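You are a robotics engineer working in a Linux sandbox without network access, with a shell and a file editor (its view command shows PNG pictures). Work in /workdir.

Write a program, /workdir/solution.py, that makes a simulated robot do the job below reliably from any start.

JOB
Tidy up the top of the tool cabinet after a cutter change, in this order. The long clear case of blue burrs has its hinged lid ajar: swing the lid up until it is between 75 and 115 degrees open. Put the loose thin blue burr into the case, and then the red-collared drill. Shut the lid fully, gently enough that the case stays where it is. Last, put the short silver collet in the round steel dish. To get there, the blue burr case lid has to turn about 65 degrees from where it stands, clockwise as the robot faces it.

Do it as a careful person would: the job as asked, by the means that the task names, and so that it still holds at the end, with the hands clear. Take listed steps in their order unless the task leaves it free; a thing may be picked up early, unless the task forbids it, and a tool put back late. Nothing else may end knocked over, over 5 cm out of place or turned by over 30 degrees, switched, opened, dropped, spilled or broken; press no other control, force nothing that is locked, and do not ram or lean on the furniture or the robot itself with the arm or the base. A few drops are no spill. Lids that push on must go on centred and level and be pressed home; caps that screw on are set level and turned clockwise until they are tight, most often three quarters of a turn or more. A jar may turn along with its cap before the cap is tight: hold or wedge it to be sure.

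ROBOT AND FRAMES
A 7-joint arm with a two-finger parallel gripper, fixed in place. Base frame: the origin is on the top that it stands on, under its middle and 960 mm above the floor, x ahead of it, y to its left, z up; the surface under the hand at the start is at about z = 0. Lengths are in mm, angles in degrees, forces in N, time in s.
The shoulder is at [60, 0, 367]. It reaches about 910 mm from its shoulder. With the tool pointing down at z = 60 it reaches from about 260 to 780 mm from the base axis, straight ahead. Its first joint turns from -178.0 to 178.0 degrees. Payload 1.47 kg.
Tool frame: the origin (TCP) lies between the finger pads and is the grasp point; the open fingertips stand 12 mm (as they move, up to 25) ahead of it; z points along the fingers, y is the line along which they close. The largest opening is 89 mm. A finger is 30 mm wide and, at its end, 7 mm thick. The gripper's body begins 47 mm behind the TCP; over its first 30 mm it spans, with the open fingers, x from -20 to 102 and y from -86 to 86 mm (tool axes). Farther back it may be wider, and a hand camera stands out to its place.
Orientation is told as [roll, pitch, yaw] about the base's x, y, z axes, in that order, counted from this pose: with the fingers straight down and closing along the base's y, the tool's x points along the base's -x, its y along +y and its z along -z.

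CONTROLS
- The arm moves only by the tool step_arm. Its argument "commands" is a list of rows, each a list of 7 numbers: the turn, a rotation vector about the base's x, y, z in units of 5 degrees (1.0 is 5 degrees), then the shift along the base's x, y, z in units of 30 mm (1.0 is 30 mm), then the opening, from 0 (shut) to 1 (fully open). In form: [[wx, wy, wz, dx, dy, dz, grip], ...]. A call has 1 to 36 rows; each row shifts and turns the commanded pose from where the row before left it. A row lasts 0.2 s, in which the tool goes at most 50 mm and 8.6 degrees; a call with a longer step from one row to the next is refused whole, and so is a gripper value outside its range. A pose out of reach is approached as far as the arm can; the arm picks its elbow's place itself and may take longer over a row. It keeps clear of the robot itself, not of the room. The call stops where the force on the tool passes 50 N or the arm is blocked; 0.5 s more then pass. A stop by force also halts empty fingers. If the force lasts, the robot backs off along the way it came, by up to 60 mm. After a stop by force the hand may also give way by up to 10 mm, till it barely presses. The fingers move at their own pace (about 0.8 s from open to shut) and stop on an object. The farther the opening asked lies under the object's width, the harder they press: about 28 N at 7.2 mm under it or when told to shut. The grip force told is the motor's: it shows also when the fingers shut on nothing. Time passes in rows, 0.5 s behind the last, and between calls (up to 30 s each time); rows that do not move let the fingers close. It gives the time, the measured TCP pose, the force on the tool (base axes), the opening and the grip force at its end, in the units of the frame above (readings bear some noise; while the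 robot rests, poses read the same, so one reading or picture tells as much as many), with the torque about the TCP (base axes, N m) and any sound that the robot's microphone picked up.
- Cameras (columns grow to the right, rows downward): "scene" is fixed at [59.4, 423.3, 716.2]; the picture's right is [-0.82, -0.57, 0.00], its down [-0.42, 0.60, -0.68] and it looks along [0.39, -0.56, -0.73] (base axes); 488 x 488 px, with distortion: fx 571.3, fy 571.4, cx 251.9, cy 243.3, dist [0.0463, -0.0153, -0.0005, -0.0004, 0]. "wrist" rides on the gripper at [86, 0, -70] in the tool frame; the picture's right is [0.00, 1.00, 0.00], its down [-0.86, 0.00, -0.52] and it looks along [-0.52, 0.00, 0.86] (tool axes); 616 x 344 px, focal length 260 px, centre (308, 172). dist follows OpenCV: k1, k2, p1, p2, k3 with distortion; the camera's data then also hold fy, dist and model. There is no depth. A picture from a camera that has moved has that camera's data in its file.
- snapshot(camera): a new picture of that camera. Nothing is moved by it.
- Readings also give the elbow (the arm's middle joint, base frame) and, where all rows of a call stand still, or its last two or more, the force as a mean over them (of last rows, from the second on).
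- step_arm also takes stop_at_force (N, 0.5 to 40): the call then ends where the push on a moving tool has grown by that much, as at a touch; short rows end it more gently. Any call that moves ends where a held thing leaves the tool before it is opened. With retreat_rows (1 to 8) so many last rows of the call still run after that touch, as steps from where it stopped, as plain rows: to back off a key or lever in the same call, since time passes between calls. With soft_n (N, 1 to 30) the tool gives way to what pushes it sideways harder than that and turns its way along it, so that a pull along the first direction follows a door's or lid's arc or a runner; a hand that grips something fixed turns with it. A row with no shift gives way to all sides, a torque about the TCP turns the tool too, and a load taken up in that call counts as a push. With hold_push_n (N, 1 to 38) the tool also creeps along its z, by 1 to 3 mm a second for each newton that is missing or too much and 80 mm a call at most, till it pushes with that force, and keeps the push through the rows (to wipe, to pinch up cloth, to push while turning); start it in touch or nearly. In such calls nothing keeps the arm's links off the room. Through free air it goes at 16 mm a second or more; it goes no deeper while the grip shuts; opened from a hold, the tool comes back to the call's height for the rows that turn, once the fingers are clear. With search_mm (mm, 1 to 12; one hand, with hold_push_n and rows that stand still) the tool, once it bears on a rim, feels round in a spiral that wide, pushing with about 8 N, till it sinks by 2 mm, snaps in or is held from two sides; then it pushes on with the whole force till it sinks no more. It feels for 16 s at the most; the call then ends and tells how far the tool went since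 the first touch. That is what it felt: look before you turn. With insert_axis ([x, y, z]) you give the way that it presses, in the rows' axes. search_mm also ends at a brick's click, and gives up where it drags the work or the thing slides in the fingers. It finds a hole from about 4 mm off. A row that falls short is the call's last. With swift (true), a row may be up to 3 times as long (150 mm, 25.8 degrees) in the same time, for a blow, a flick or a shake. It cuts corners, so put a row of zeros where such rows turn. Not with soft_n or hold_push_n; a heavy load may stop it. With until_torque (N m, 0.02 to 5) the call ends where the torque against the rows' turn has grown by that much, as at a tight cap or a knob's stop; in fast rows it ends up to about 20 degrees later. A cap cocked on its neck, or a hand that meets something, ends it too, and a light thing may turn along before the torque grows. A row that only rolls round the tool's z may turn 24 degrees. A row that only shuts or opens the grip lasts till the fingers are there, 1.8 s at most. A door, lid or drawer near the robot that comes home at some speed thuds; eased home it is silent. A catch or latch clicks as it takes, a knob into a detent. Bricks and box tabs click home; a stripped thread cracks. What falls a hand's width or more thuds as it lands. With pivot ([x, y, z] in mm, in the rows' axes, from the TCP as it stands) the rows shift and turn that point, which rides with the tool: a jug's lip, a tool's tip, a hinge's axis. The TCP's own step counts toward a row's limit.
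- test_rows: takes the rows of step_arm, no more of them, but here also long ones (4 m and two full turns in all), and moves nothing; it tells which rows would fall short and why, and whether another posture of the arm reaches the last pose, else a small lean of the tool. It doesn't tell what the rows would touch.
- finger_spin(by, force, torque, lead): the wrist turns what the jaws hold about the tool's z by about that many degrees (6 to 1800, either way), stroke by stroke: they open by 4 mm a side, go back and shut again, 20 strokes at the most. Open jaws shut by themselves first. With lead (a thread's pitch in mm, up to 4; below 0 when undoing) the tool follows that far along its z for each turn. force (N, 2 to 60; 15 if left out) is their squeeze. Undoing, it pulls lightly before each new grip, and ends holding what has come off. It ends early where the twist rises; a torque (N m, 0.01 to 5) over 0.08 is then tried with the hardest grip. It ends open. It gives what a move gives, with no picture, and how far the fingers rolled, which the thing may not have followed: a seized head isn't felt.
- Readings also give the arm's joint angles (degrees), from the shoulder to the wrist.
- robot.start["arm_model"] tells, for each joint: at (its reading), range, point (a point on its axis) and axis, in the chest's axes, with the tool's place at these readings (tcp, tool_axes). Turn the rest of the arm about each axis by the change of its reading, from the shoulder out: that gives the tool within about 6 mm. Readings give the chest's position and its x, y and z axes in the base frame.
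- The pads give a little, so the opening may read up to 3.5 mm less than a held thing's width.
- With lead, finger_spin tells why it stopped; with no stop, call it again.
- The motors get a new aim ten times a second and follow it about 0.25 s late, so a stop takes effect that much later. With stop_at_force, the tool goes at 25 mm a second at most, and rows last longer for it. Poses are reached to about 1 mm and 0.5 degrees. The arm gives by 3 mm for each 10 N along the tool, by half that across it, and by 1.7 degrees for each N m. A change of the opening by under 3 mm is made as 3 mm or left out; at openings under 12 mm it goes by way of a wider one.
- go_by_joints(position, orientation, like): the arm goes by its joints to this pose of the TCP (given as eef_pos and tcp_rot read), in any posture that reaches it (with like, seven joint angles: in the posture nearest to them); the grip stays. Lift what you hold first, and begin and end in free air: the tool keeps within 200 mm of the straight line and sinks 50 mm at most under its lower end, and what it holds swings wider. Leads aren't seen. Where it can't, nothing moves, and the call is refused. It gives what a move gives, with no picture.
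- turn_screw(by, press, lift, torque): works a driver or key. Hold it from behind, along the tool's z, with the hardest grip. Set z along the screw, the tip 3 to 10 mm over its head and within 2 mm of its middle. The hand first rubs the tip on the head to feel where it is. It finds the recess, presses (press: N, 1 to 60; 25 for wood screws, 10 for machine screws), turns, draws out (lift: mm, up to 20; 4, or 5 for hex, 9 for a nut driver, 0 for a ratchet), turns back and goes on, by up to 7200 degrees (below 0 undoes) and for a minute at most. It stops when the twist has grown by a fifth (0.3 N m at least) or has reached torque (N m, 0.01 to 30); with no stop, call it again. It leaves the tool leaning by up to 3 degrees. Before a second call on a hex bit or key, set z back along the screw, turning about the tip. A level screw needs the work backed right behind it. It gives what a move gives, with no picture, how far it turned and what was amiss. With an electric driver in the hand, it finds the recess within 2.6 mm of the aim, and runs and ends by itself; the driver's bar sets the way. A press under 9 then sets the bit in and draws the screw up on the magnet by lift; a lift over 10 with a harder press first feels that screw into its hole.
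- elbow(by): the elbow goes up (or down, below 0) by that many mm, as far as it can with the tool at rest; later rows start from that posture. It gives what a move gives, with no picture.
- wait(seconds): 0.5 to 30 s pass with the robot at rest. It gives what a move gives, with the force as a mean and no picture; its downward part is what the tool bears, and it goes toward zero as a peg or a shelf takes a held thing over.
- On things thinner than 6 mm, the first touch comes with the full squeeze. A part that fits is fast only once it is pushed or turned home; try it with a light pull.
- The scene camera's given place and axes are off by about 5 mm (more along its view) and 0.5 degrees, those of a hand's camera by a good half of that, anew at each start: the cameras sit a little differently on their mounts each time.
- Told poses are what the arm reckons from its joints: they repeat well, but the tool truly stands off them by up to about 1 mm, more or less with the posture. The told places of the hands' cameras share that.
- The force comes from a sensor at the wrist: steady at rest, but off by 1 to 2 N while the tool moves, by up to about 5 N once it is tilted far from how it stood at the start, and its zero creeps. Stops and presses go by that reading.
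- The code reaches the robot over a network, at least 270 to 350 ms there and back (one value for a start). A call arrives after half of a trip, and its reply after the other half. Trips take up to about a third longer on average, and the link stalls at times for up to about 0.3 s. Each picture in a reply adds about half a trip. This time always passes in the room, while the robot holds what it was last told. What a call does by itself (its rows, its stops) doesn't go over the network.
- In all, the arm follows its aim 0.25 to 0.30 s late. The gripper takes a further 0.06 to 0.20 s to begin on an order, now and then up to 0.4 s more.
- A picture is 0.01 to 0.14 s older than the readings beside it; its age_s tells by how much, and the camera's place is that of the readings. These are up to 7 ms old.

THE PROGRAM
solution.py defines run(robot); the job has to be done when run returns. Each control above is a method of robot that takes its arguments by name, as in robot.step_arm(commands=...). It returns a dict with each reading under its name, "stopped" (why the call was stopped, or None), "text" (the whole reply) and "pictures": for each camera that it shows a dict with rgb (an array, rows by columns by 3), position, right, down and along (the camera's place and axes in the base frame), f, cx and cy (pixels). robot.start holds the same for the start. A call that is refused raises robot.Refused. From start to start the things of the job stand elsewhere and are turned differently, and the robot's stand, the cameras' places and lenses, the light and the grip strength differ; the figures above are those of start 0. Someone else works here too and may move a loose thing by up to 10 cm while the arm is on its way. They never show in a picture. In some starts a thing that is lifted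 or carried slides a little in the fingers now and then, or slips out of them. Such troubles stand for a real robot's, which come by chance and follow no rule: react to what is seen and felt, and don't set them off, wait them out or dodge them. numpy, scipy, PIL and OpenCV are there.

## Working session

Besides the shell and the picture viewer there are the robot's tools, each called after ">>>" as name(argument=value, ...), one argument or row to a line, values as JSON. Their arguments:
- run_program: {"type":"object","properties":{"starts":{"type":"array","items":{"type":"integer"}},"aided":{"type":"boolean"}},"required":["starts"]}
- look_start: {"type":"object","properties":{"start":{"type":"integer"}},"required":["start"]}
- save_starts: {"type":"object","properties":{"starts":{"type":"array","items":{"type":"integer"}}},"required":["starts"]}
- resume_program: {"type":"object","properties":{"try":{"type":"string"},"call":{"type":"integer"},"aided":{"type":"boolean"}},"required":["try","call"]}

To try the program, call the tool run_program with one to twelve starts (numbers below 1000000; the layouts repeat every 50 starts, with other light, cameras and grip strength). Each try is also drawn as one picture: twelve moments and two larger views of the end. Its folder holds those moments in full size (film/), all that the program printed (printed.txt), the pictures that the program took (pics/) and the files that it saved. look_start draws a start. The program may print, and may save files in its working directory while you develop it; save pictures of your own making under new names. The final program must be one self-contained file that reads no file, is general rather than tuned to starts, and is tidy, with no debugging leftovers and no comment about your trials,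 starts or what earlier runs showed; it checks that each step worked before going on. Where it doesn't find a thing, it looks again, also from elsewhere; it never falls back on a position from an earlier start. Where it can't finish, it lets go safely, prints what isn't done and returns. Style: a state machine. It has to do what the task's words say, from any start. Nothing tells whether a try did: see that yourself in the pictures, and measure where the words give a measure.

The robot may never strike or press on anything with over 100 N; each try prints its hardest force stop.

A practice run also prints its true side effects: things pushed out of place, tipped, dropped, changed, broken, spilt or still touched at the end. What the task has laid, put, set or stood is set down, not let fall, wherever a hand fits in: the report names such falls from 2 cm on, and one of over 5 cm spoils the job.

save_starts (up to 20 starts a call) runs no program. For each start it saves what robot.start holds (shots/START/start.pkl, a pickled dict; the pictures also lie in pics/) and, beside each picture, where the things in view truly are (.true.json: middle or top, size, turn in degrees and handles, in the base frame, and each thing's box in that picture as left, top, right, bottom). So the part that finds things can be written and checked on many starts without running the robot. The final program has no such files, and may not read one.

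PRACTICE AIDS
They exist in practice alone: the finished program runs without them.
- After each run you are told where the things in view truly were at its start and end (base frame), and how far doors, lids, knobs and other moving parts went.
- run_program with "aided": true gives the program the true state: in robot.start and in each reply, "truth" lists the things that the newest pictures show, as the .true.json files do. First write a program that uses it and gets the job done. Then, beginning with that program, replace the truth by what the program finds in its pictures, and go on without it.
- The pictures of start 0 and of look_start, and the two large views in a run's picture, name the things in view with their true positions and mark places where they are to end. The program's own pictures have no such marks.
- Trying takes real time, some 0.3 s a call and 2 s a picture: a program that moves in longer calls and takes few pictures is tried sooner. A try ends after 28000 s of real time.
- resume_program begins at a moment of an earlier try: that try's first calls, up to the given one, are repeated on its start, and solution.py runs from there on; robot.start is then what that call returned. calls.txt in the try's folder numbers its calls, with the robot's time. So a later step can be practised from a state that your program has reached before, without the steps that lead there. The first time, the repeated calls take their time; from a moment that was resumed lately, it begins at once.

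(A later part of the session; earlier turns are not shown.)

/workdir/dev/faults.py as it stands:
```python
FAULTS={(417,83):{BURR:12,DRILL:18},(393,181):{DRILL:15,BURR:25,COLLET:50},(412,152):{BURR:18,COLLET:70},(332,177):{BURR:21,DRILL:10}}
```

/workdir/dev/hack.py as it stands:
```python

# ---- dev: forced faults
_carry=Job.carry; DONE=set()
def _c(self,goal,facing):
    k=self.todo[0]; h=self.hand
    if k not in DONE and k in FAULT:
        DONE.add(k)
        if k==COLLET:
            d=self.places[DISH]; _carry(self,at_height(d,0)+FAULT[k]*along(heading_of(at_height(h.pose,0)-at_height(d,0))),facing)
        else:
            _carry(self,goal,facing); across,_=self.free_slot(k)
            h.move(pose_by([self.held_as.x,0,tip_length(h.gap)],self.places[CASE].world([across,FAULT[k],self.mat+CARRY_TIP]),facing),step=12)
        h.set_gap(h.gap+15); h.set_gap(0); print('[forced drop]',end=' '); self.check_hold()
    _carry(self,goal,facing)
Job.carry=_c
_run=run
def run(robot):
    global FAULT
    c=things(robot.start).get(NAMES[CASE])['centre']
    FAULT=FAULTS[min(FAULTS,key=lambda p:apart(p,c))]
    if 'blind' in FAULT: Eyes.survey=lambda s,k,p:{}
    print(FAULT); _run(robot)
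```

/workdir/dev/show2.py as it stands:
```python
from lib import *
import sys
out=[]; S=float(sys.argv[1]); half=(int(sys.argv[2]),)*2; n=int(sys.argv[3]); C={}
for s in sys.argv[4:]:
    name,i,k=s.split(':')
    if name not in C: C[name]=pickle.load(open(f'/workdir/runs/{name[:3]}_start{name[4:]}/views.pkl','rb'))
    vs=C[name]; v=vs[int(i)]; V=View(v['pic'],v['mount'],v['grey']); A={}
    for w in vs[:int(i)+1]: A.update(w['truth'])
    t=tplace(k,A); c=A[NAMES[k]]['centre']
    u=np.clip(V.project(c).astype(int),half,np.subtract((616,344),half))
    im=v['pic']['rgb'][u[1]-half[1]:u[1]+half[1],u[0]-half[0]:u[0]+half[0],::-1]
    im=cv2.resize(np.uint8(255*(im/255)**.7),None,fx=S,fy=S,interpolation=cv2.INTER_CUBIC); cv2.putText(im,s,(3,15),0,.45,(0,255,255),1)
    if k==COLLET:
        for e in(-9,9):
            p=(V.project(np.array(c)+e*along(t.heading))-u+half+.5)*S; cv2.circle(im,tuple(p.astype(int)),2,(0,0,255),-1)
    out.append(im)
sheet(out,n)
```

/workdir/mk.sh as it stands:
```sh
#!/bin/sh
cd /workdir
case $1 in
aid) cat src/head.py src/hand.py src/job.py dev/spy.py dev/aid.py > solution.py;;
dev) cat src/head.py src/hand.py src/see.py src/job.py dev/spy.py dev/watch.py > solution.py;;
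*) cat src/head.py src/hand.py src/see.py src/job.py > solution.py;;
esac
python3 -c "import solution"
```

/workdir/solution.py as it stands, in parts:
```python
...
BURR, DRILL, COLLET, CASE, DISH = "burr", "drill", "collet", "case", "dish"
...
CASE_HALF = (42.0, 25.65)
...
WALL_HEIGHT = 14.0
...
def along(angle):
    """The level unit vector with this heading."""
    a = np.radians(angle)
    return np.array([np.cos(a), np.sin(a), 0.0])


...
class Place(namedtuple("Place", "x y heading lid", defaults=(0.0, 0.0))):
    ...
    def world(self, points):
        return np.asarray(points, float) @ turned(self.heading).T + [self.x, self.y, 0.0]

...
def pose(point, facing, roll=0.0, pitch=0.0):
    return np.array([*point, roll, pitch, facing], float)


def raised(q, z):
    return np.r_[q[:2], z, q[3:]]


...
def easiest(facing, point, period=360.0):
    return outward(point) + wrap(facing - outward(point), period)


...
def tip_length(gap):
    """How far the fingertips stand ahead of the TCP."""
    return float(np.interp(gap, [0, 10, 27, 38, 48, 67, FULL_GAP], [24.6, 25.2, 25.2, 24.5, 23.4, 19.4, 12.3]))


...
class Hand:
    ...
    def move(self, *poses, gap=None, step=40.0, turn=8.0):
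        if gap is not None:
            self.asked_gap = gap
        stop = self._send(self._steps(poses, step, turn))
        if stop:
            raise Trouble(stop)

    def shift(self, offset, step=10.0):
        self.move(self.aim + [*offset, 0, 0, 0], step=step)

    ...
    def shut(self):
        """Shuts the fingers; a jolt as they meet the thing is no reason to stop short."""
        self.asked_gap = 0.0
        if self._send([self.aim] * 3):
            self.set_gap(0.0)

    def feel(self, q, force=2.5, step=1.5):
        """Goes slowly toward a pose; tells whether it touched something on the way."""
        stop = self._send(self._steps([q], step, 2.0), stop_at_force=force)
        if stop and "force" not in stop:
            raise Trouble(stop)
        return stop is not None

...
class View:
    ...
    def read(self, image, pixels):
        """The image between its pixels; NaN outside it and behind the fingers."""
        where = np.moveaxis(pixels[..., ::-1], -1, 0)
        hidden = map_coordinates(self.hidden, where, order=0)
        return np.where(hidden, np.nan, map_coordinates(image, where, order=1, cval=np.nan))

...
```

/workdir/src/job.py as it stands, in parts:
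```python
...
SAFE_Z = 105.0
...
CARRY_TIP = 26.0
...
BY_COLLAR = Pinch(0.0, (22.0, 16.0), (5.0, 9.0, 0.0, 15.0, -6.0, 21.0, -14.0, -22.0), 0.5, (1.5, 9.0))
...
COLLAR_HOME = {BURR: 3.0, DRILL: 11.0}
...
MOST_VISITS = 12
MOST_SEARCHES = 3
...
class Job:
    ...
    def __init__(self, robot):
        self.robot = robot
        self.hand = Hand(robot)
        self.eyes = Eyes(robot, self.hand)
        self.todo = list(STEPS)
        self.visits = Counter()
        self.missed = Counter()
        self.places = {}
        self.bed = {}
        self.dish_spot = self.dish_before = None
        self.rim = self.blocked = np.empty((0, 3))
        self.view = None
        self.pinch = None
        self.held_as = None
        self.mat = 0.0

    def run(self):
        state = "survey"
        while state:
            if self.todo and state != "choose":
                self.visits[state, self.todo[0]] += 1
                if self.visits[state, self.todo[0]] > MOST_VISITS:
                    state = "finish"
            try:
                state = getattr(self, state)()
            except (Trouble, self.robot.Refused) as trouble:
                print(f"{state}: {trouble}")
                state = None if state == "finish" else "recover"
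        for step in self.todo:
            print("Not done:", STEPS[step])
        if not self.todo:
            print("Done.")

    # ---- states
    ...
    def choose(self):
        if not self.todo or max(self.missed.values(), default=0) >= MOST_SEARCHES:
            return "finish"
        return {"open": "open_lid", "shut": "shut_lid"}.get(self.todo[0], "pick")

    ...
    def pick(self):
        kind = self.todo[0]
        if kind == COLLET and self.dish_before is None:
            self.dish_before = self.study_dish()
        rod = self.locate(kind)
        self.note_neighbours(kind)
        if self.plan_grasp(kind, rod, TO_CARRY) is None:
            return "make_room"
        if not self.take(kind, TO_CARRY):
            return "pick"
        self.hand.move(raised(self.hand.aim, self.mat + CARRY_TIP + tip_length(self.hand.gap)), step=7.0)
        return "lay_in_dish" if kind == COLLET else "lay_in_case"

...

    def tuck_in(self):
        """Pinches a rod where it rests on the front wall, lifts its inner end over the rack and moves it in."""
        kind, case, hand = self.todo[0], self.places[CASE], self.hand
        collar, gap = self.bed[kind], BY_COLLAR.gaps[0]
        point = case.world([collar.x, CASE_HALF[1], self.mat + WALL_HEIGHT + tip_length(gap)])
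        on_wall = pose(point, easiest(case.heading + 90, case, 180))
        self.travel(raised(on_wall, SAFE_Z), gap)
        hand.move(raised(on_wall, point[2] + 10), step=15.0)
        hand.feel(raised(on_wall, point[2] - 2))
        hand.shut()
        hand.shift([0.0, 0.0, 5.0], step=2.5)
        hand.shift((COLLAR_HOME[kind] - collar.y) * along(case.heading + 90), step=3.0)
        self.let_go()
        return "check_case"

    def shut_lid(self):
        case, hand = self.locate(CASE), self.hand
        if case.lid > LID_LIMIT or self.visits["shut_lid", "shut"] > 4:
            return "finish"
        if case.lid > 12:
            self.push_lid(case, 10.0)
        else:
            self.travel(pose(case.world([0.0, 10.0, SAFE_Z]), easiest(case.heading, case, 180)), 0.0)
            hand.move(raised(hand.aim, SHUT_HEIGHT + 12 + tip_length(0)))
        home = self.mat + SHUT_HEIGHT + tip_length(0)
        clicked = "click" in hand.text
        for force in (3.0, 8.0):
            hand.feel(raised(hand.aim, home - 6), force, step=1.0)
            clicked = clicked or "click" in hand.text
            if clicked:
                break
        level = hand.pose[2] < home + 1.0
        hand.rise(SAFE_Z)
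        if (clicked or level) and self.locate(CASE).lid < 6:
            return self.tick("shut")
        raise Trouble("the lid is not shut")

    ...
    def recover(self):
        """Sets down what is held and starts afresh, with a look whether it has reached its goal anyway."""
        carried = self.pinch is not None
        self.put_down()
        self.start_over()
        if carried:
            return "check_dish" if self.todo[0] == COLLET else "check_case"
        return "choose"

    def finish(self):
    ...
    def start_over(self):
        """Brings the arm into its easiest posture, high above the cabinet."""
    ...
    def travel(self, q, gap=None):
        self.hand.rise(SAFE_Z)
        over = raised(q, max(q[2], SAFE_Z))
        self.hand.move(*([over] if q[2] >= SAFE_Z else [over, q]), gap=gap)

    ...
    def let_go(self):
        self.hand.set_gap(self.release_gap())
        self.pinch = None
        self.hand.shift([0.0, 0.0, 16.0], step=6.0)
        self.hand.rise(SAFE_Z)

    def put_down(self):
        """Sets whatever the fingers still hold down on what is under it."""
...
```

```bash
cd /workdir && grep tuck_in:drill runs/029_start0/log.txt | head -9 | cut -c1-200; grep tuck_in:drill runs/029_start2/log.txt | cut -c1-230;  cd dev; python3 show2.py 5 45 4 029_0:15:drill 029_0:16:drill 029_0:17:drill 029_0:18:drill 029_2:16:drill 029_2:17:drill 029_2:11:burr 029_2:12:burr
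```

```text
75 tuck_in:drill step 10  [436.4, 116.9, 105.1] [0, 0, 115] F [0.1, -0.4, 0.0] gap 21.6 J [23, 13, -5, 144, 3, 22, 79] 142.9  
76 tuck_in:drill step 4  [437.2, 117.2, 49.3] [0, 0, 115] F [0.0, -0.2, 0.0] gap 21.6 J [21, 24, -3, 143, 6, 13, 77] 144.5  
77 tuck_in:drill step 8 2.5 [436.6, 117.0, 39.5] [0, 0, 115] F [-0.1, -0.5, 0.2] gap 21.6 J [21, 26, -2, 142, 6, 11, 77] 147.1 stopped in row 8: the force on the tool changed by as much as was aske 
78 tuck_in:drill step 2  [436.7, 117.1, 39.9] [0, 0, 115] F [0.4, -0.4, 1.0] gap 7.2 J [21, 26, -2, 142, 6, 11, 77] 148.7  
79 tuck_in:drill step 2  [436.0, 116.8, 43.4] [0, 0, 115] F [0.3, -0.5, -0.4] gap 7.2 J [21, 25, -3, 143, 6, 12, 77] 150.0  
80 tuck_in:drill step 4  [441.8, 106.6, 44.4] [0, 0, 115] F [0.3, -0.4, -0.2] gap 7.2 J [19, 25, -3, 142, 6, 12, 75] 151.7  
81 tuck_in:drill step 2  [441.5, 106.7, 44.3] [0, 0, 115] F [0.2, -0.3, -0.1] gap 14.0 J [19, 25, -3, 142, 6, 12, 75] 153.5  
82 tuck_in:drill step 3  [441.3, 105.9, 60.3] [0, 0, 115] F [-0.2, -0.4, -0.4] gap 14.0 J [20, 22, -3, 143, 5, 14, 76] 155.0  
83 tuck_in:drill step 3  [440.5, 106.3, 104.4] [0, 0, 115] F [-0.1, -0.2, -0.4] gap 14.0 J [22, 13, -5, 144, 3, 22, 77] 156.4  
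87 tuck_in:drill step 2  [306.7, 202.0, 105.1] [0, 0, -148] F [0.4, 0.0, 0.2] gap 21.7 J [35, 3, 3, 159, -1, 17, 8] 165.1  
88 tuck_in:drill step 4  [307.2, 202.8, 48.9] [0, 0, -148] F [0.4, 0.3, 0.3] gap 21.7 J [37, 17, 1, 157, -4, 5, 10] 166.8  
89 tuck_in:drill step 8 2.5 [307.1, 202.4, 39.6] [0, 0, -148] F [0.0, -0.2, 0.3] gap 21.7 J [37, 19, 0, 157, -5, 3, 10] 169.2 stopped in row 8: the force on the tool changed by as much as was aske 
90 tuck_in:drill step 2  [307.6, 202.9, 41.5] [0, 0, -148] F [0.0, 0.1, 5.6] gap 0.0 J [37, 19, 0, 157, -4, 3, 10] 170.8  
91 tuck_in:drill step 2  [306.0, 202.0, 44.1] [0, 0, -148] F [0.1, -0.5, 0.0] gap 0.0 J [37, 18, 0, 157, -4, 4, 10] 172.0  
92 tuck_in:drill step 3  [313.2, 206.8, 44.0] [0, 0, -148] F [0.2, -0.2, -0.2] gap 0.0 J [37, 19, 1, 155, -4, 4, 10] 173.5  
93 tuck_in:drill step 2  [313.2, 206.8, 44.0] [0, 0, -148] F [-0.2, -0.4, -0.2] gap 14.1 J [37, 19, 1, 156, -4, 4, 10] 175.2  
94 tuck_in:drill step 3  [313.3, 206.5, 60.4] [0, 0, -148] F [0.0, -0.1, 0.0] gap 14.1 J [36, 15, 2, 156, -4, 8, 10] 176.5  
95 tuck_in:drill step 3  [312.9, 206.3, 104.9] [0, 0, -148] F [0.1, 0.0, -0.3] gap 14.1 J [34, 4, 4, 158, -1, 17, 8] 178.0  
98 tuck_in:drill step 2  [305.7, 199.7, 105.0] [0, 0, -148] F [0.2, -0.1, 0.1] gap 22.0 J [33, 2, 5, 160, 0, 16, 7] 182.6  
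99 tuck_in:drill step 4  [305.7, 199.0, 49.5] [0, 0, -148] F [-0.6, -0.1, 0.1] gap 22.0 J [35, 17, 1, 158, -5, 4, 10] 184.2  
100 tuck_in:drill step 8 2.5 [305.7, 198.9, 39.5] [0, 0, -148] F [0.2, -0.2, 0.5] gap 22.0 J [36, 19, 0, 157, -5, 2, 11] 186.7 stopped in row 8: the force on the tool changed by as much as was aske 
101 tuck_in:drill step 2  [306.2, 200.1, 41.6] [0, 0, -148] F [-0.3, 0.1, 4.9] gap 0.0 J [36, 19, 1, 158, -5, 2, 11] 188.3  
102 tuck_in:drill step 2  [305.5, 199.2, 44.1] [0, 0, -148] F [0.1, 0.0, -0.2] gap 0.0 J [36, 18, 1, 158, -5, 3, 11] 189.6 stopped in row 2: the held thing left the tool; the commanded pose is  
```

View /tmp/a.png

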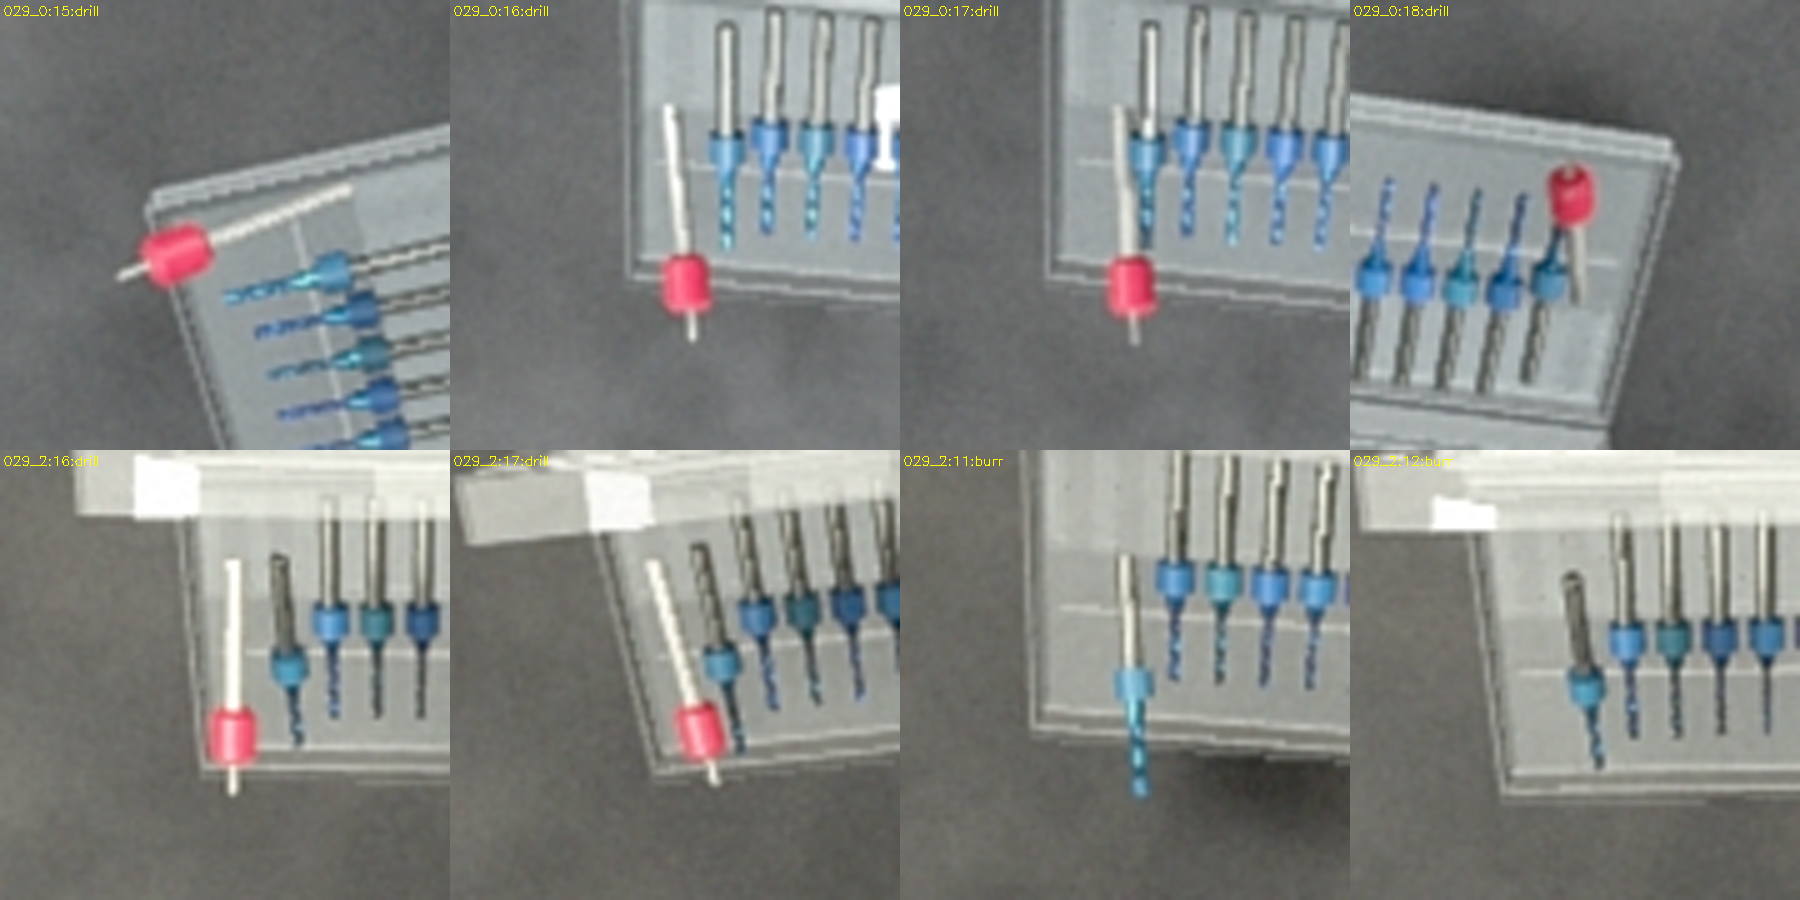

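```bash
cd /workdir && grep -h "tuck_in:burr step 2 " runs/029_start*/log.txt | cut -c1-110 | awk '{print $1,$5,$6,$7,$(NF-9),$0}' | cut -d' ' -f6- | grep -v "gap 1[34]\|gap 2[12]"; python3 - <<'E'
def rep(a,b,n=1):
    global s
    assert s.count(a)==n,(a,s.count(a))
    s=s.replace(a,b)
p='src/job.py'; s=open(p).read()
i=s.index('    def tuck_in'); j=s.index('    def shut_lid')
s=s[:i]+'''    def tuck_in(self):
        """Brings in a rod that rests on the front wall: lifted over the rack if it can be pinched, else pushed."""
        kind, case, hand = self.todo[0], self.places[CASE], self.hand
        collar, gap, forward = self.bed[kind], BY_COLLAR.gaps[0], along(case.heading + 90)
        point = case.world([collar.x, CASE_HALF[1], self.mat + WALL_HEIGHT + tip_length(gap)])
        on_wall = pose(point, easiest(case.heading + 90, case, 180))
        self.travel(raised(on_wall, SAFE_Z), gap)
        hand.move(raised(on_wall, point[2] + 10), step=15.0)
        hand.feel(raised(on_wall, point[2] - 2))
        on_wall = hand.aim
        hand.shut()
        hand.shift([0.0, 0.0, 9.0], step=3.0)
        if hand.gap > 0.5:
            hand.shift((COLLAR_HOME[kind] - collar.y) * forward, step=3.0)
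            hand.shift([0.0, 0.0, -4.0], step=2.0)
            self.let_go()
        else:
            hand.shift(30.0 * forward)
            hand.shift([0.0, 0.0, -8.7], step=3.0)
            hand.feel(on_wall + [*(12.0 * forward), 0, 0, 0])
            hand.shift(5.0 * forward)
        return "check_case"

'''+s[j:]
rep('''        """Sets down what is held and starts afresh, with a look whether it has reached its goal anyway."""
        carried = self.pinch is not None
        self.put_down()
        self.start_over()
        if carried:
            return "check_dish" if self.todo[0] == COLLET else "check_case"
        return "choose"
''','''        """Sets down what is held and starts afresh, with a look whether it has reached its goal anyway."""
        self.put_down()
        self.start_over()
        if self.todo and self.todo[0] in self.lifted:
            return "check_dish" if self.todo[0] == COLLET else "check_case"
        return "choose"
''')
rep('''            return "pick"
        self.hand.move(raised(self.hand.aim, self.mat + CARRY_TIP''','''            return "pick"
        self.lifted.add(kind)
        self.hand.move(raised(self.hand.aim, self.mat + CARRY_TIP''')
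rep('''        self.bed = {}
''','''        self.lifted = set()
        self.bed = {}
''')
rep('''        if not self.todo or max(self.missed.values(), default=0) >= MOST_SEARCHES:
            return "finish"
''','''        if not self.todo:
            return "finish"
''')
rep('''                if self.visits[state, self.todo[0]] > MOST_VISITS:
''','''                if self.visits[state, self.todo[0]] > MOST_VISITS or MOST_SEARCHES in self.missed.values():
''')
open(p,'w').write(s)
E
./mk.sh dev; cat dev/hack.py dev/faults.py >> solution.py; python3 -c "import solution"
```

```text
44 tuck_in:burr step 2  [427.3, 113.8, 39.7] [0, 0, 118] F [0.3, 0.3, 0.6] gap 2.8 J [21, 25, -3, 144, 7, 10, 
45 tuck_in:burr step 2  [427.8, 114.3, 43.8] [0, 0, 118] F [0.0, 0.3, 0.0] gap 2.8 J [22, 24, -3, 144, 7, 11, 
44 tuck_in:burr step 2  [407.8, 210.9, 41.2] [0, 0, -69] F [0.4, -0.2, 3.3] gap 0.0 J [20, 27, 7, 140, -15, 13
45 tuck_in:burr step 2  [406.7, 210.8, 44.7] [0, 0, -69] F [0.3, 0.1, -0.2] gap 0.0 J [20, 26, 8, 140, -15, 13
45 tuck_in:burr step 2  [298.5, 180.9, 39.6] [0, 0, -136] F [-0.3, -0.3, 0.2] gap 3.2 J [35, 18, 0, 160, -8, 0
46 tuck_in:burr step 2  [298.5, 180.4, 44.6] [0, 0, -136] F [0.2, -0.3, -0.3] gap 3.2 J [34, 17, 0, 161, -8, 1
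56 tuck_in:burr step 2  [307.2, 190.7, 39.7] [0, 0, -145] F [0.0, -0.4, 0.2] gap 3.2 J [34, 19, 1, 158, -9, 2,
57 tuck_in:burr step 2  [307.5, 190.7, 44.2] [0, 0, -145] F [-0.1, -0.2, -0.2] gap 3.2 J [33, 18, 1, 158, -9, 
60 tuck_in:burr step 2  [390.1, 179.2, 39.6] [0, 0, 176] F [-0.5, -0.1, 0.6] gap 3.1 J [30, 24, -1, 146, 3, 9,
61 tuck_in:burr step 2  [390.0, 179.5, 44.1] [0, 0, 176] F [-0.2, 0.0, 0.5] gap 3.1 J [30, 23, -1, 146, 3, 10,
```

>>> run_program(
  starts=[0,1,2],
  aided=true,
)

```text
start 0: the program ran to its end; ended at 248 s after 138 calls; force stops 0; side effects: none; picture: runs/030_start0/film.png
truly, at the start (base frame, mm): blue burr case lid middle [420.0, 77.0, 28.0], turned to 29.9 degrees (shut 0.0, open 175.0); 2.1 mm blue burr middle [430.0, 220.0, 1.0], turned 180.0 degrees; blue burr case middle [417.0, 83.0, 7.0], turned 28.0 degrees; red-collared drill middle [350.0, 220.0, 3.0], turned 180.0 degrees; spare collet middle [350.0, -11.0, 5.0], turned 180.0 degrees; screw dish middle [487.0, -110.0, 11.0], turned -12.0 degrees; 1.8 mm blue burr middle [435.0, 88.0, 7.0], turned 28.0 degrees; 1.7 mm blue burr middle [429.0, 84.0, 7.0], turned 28.0 degrees; 1.6 mm blue burr middle [422.0, 81.0, 7.0], turned 28.0 degrees; 1.5 mm blue burr middle [416.0, 78.0, 7.0], turned 28.0 degrees; 1.4 mm blue burr middle [409.0, 74.0, 7.0], turned 28.0 degrees; 1.2 mm blue burr middle [403.0, 71.0, 7.0], turned 28.0 degrees; collared gold burr middle [396.0, 67.0, 7.0], turned 28.0 degrees; 1.0 mm blue burr middle [390.0, 64.0, 7.0], turned 28.0 degrees; spare nut middle [484.0, -87.0, 4.0], turned 8.0 degrees; spare nut middle [470.0, -96.0, 4.0], turned -12.0 degrees
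truly, at the end (base frame, mm): blue burr case lid middle [420.0, 73.0, 15.0], turned to -0.0 degrees (shut 0.0, open 175.0); 2.1 mm blue burr middle [443.0, 84.0, 7.0], turned 19.0 degrees; blue burr case middle [420.0, 73.0, 7.0], turned 17.0 degrees; red-collared drill middle [453.0, 88.0, 9.0], turned -164.0 degrees; spare collet middle [487.0, -110.0, 6.0], turned 167.0 degrees; screw dish middle [487.0, -110.0, 11.0], turned -12.0 degrees; spare nut middle [465.0, -111.0, 4.0], turned 28.0 degrees; spare nut middle [470.0, -96.0, 4.0], turned -12.0 degrees; spare nut middle [484.0, -87.0, 4.0], turned 8.0 degrees; 1.6 mm blue burr middle [425.0, 72.0, 7.0], turned 16.0 degrees; 1.7 mm blue burr middle [432.0, 74.0, 7.0], turned 16.0 degrees; 1.8 mm blue burr middle [438.0, 76.0, 7.0], turned 17.0 degrees; 1.5 mm blue burr middle [418.0, 69.0, 7.0], turned 17.0 degrees; 1.4 mm blue burr middle [411.0, 67.0, 7.0], turned 17.0 degrees; 1.2 mm blue burr middle [404.0, 65.0, 7.0], turned 16.0 degrees; collared gold burr middle [397.0, 63.0, 7.0], turned 16.0 degrees
truly, parts that move: blue burr case lid turns from 0 (shut) to 175 (open) degrees: 29.9 at the start, -0 to 104.6 on the way, -0 at the end; top tool cabinet drawer slides from 0 (shut) to 375 (open) mm: 0 at the start, 0 to 0 on the way, 0 at the end; second tool cabinet drawer slides from 0 (shut) to 375 (open) mm: 0 at the start, 0 to 0 on the way, 0 at the end
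{'burr': 12, 'drill': 18}
> survey > open_lid > open_lid > pick:burr > lay_in_case:burr [forced drop] lay_in_case: the fingers are empty
> recover > check_case:burr [bed (23.5, 13.0) ([25.8, 10.1, 12.0], 75) lid 104] > tuck_in:burr > check_case:burr [bed (26.0, 4.0) ([25.9, 1.6, 8.0], 90) lid 104] > pick:drill > lay_in_case:drill [forced drop] lay_in_case: the fingers are empty
> recover > check_case:drill [bed (34.0, 23.0) ([35.2, 12.8, 12.0], 62) lid 104] > tuck_in:drill > check_case:drill [bed (31.5, 25.0) ([31.5, 12.9, 12.0], 61) lid 105] > tuck_in:drill > check_case:drill [bed (35.0, 12.0) ([35.7, 3.7, 9.0], 107) lid 105] > shut_lid > pick:collet > lay_in_dish:collet > check_dish:collet [added 278] Done.

start 1: the program ran to its end; ended at 361 s after 211 calls; force stops 0; side effects: none; picture: runs/030_start1/film.png
truly, at the start (base frame, mm): blue burr case lid middle [395.0, 175.0, 28.0], turned to 29.9 degrees (shut 0.0, open 175.0); 2.1 mm blue burr middle [430.0, 270.0, 1.0], turned 180.0 degrees; blue burr case middle [393.0, 181.0, 7.0], turned 21.0 degrees; red-collared drill middle [350.0, 270.0, 3.0], turned 180.0 degrees; spare collet middle [350.0, 39.0, 5.0], turned 180.0 degrees; screw dish middle [463.0, -39.0, 11.0], turned -128.0 degrees; spare nut middle [472.0, -19.0, 4.0], turned -88.0 degrees; spare nut middle [483.0, -29.0, 4.0], turned -128.0 degrees; spare nut middle [485.0, -46.0, 4.0], turned -108.0 degrees; 1.4 mm blue burr middle [384.0, 173.0, 7.0], turned 21.0 degrees; 1.5 mm blue burr middle [391.0, 176.0, 7.0], turned 21.0 degrees; 1.2 mm blue burr middle [377.0, 170.0, 7.0], turned 21.0 degrees; 1.6 mm blue burr middle [398.0, 178.0, 7.0], turned 21.0 degrees; collared gold burr middle [371.0, 168.0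, 7.0], turned 21.0 degrees; 1.7 mm blue burr middle [405.0, 181.0, 7.0], turned 21.0 degrees; 1.0 mm blue burr middle [364.0, 165.0, 7.0], turned 21.0 degrees
truly, at the end (base frame, mm): blue burr case lid middle [395.0, 173.0, 15.0], turned to -0.0 degrees (shut 0.0, open 175.0); 2.1 mm blue burr middle [420.0, 182.0, 7.0], turned 18.0 degrees; blue burr case middle [395.0, 172.0, 7.0], turned 18.0 degrees; red-collared drill middle [425.0, 186.0, 8.0], turned -138.0 degrees; spare collet middle [472.0, -35.0, 9.0], turned 83.0 degrees; screw dish middle [463.0, -39.0, 11.0], turned -128.0 degrees; spare nut middle [472.0, -19.0, 4.0], turned -88.0 degrees; spare nut middle [483.0, -29.0, 4.0], turned -128.0 degrees; spare nut middle [485.0, -46.0, 4.0], turned -108.0 degrees; 1.5 mm blue burr middle [393.0, 168.0, 7.0], turned 18.0 degrees; 1.6 mm blue burr middle [400.0, 170.0, 7.0], turned 18.0 degrees; 1.4 mm blue burr middle [386.0, 165.0, 7.0], turned 18.0 degrees; 1.7 mm blue burr middle [407.0, 172.0, 7.0], turned 18.0 degrees; 1.2 mm blue burr middle [379.0, 163.0, 7.0], turned 18.0 degrees; 1.8 mm blue burr middle [414.0, 175.0, 7.0], turned 18.0 degrees; collared gold burr middle [372.0, 161.0, 7.0], turned 18.0 degrees
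truly, parts that move: blue burr case lid turns from 0 (shut) to 175 (open) degrees: 29.9 at the start, -0 to 100.9 on the way, -0 at the end; top tool cabinet drawer slides from 0 (shut) to 375 (open) mm: 0 at the start, 0 to 0 on the way, 0 at the end
{'drill': 15, 'burr': 25, 'collet': 50}
> survey > open_lid > open_lid > pick:burr > lay_in_case:burr [forced drop] lay_in_case: the fingers are empty
> recover > check_case:burr [bed (24.5, 27.0) ([27.3, 23.8, 16.0], 90) lid 100] > tuck_in:burr tuck_in: stopped in row 3: the held thing left the tool; the commanded pose is now the measured one
> recover > check_case:burr [bed (23.5, 27.0) ([26.4, 24.1, 16.0], 90) lid 100] > tuck_in:burr > check_case:burr [bed None ([24.1, 39.3, 10.0], 116) lid 101] > pick:burr [13 search burr [ -2.8   1.5 -36.2   0. ]] > make_room:burr [14 find burr [ -3.4   1.9 -36.2   0. ]] [15 find burr [ 12.5  -9.8 -35.8   0. ]] > pick:burr [16 search burr [ -3.2   1.8 -36.2   0. ]] > make_room:burr [17 find burr [ -3.6   2.3 -37.    0. ]] [18 find burr [ 13.3  -9.6 -35.    0. ]] > pick:burr [19 search burr [ -3.9   2.2 -35.5   0. ]] > make_room:burr [20 find burr [ -2.5   1.5 -37.    0. ]] [21 find burr [ -5.    3.5 -37.8   0. ]] > pick:burr > lay_in_case:burr [hand guess 1.0 seen 0.2/0 true 0.2 z2.3 tilt 90] > check_case:burr [bed (25.5, 3.0) ([25.6, 0.7, 7.0], 90) lid 101] > pick:drill > lay_in_case:drill [forced drop] lay_in_case: the fingers are empty
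> recover > check_case:drill [bed (32.0, 21.0) ([34.0, 12.6, 12.0], 62) lid 101] > tuck_in:drill > check_case:drill [bed (31.5, 14.0) ([32.5, 3.1, 8.0], 103) lid 101] > shut_lid > pick:collet > lay_in_dish:collet [forced drop] lay_in_dish: the fingers are empty
> recover > check_dish:collet [added 3] > pick:collet > lay_in_dish:collet > check_dish:collet [added 298] Done.

start 2: the program ran to its end; ended at 264 s after 143 calls; force stops 0; side effects: none; picture: runs/030_start2/film.png
truly, at the start (base frame, mm): blue burr case lid middle [337.0, 182.0, 28.0], turned to 29.9 degrees (shut 0.0, open 175.0); 2.1 mm blue burr middle [380.0, 270.0, 1.0], turned 180.0 degrees; blue burr case middle [332.0, 177.0, 7.0], turned 135.0 degrees; red-collared drill middle [300.0, 270.0, 3.0], turned 180.0 degrees; spare collet middle [300.0, 39.0, 5.0], turned 180.0 degrees; screw dish middle [290.0, -38.0, 11.0], turned 179.0 degrees; spare nut middle [310.0, -48.0, 4.0], turned 179.0 degrees; spare nut middle [298.0, -60.0, 4.0], turned -161.0 degrees; spare nut middle [311.0, -33.0, 4.0], turned -141.0 degrees; bench supply plug middle [728.0, -17.0, -75.0], turned 180.0 degrees; 1.0 mm blue burr middle [358.0, 156.0, 7.0], turned 135.0 degrees; collared gold burr middle [353.0, 161.0, 7.0], turned 135.0 degrees
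truly, at the end (base frame, mm): blue burr case lid middle [331.0, 180.0, 15.0], turned to -0.0 degrees (shut 0.0, open 175.0); 2.1 mm blue burr middle [314.0, 199.0, 7.0], turned 136.0 degrees; blue burr case middle [331.0, 181.0, 7.0], turned 136.0 degrees; red-collared drill middle [304.0, 200.0, 7.0], turned 117.0 degrees; spare collet middle [290.0, -40.0, 6.0], turned -99.0 degrees; screw dish middle [290.0, -38.0, 11.0], turned 179.0 degrees; spare nut middle [311.0, -33.0, 4.0], turned -141.0 degrees; spare nut middle [310.0, -48.0, 4.0], turned 179.0 degrees; spare nut middle [298.0, -60.0, 4.0], turned -161.0 degrees; 1.0 mm blue burr middle [358.0, 160.0, 7.0], turned 136.0 degrees; collared gold burr middle [353.0, 166.0, 7.0], turned 136.0 degrees; 1.2 mm blue burr middle [348.0, 171.0, 7.0], turned 136.0 degrees; 1.4 mm blue burr middle [342.0, 176.0, 7.0], turned 135.0 degrees; 1.5 mm blue burr middle [337.0, 181.0, 7.0], turned 135.0 degrees; 1.6 mm blue burr middle [332.0, 186.0, 7.0], turned 135.0 degrees; 1.7 mm blue burr middle [327.0, 192.0, 7.0], turned 135.0 degrees
truly, parts that move: blue burr case lid turns from 0 (shut) to 175 (open) degrees: 29.9 at the start, -0 to 101.5 on the way, -0 at the end; top tool cabinet drawer slides from 0 (shut) to 375 (open) mm: 0 at the start, 0 to 0 on the way, 0 at the end; second tool cabinet drawer slides from 0 (shut) to 375 (open) mm: 0 at the start, 0 to 0 on the way, 0 at the end
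{'burr': 21, 'drill': 10}
> survey > open_lid > open_lid > pick:burr > lay_in_case:burr [forced drop] lay_in_case: the fingers are empty
> recover > check_case:burr [bed (27.0, 18.0) ([25.2, 13.2, 11.0], 67) lid 101] > tuck_in:burr > check_case:burr [bed (25.5, 2.0) ([26.2, -0.3, 7.0], 90) lid 101] > pick:drill > lay_in_case:drill [forced drop] lay_in_case: the fingers are empty
> recover > check_case:drill [bed (36.0, 20.0) ([35.2, 7.7, 14.0], 83) lid 102] > tuck_in:drill tuck_in: stopped in row 3: the held thing left the tool; the commanded pose is now the measured one
> recover > check_case:drill [bed (34.0, 19.0) ([33.9, 7.1, 12.0], 77) lid 102] > tuck_in:drill tuck_in: stopped in row 3: the held thing left the tool; the commanded pose is now the measured one
> recover > check_case:drill [bed (32.5, 17.0) ([31.9, 5.8, 11.0], 77) lid 102] > tuck_in:drill > check_case:drill [bed (31.5, 13.0) ([33.3, 4.4, 7.0], 102) lid 102] > shut_lid > pick:collet > lay_in_dish:collet > check_dish:collet [added 281] Done.
```

```bash
cd /workdir && python3 - <<'E'
p='src/job.py'; s=open(p).read()
i=s.index('        on_wall = hand.aim\n'); j=s.index('    def shut_lid')
s=s[:i]+'''        on_wall, outside = hand.aim, hand.aim + [*(30.0 * forward), 0, 0, 0]
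        hand.shut()
        if hand.gap > 0.5:
            hand.shift([0.0, 0.0, 11.0], step=3.0)
            hand.shift((COLLAR_HOME[kind] - collar.y) * forward, step=3.0)
            hand.shift([0.0, 0.0, -6.0], step=2.0)
            self.let_go()
        else:
            self.let_go()
            self.travel(raised(outside, SAFE_Z), 0.0)
            hand.move(outside, step=12.0)
            hand.feel(on_wall + [*(12.0 * forward), 0, 0, 0])
            hand.move(outside, step=10.0)
        return "check_case"

'''+s[j:]
open(p,'w').write(s)
E
./mk.sh dev
```

```text
(no output)
```

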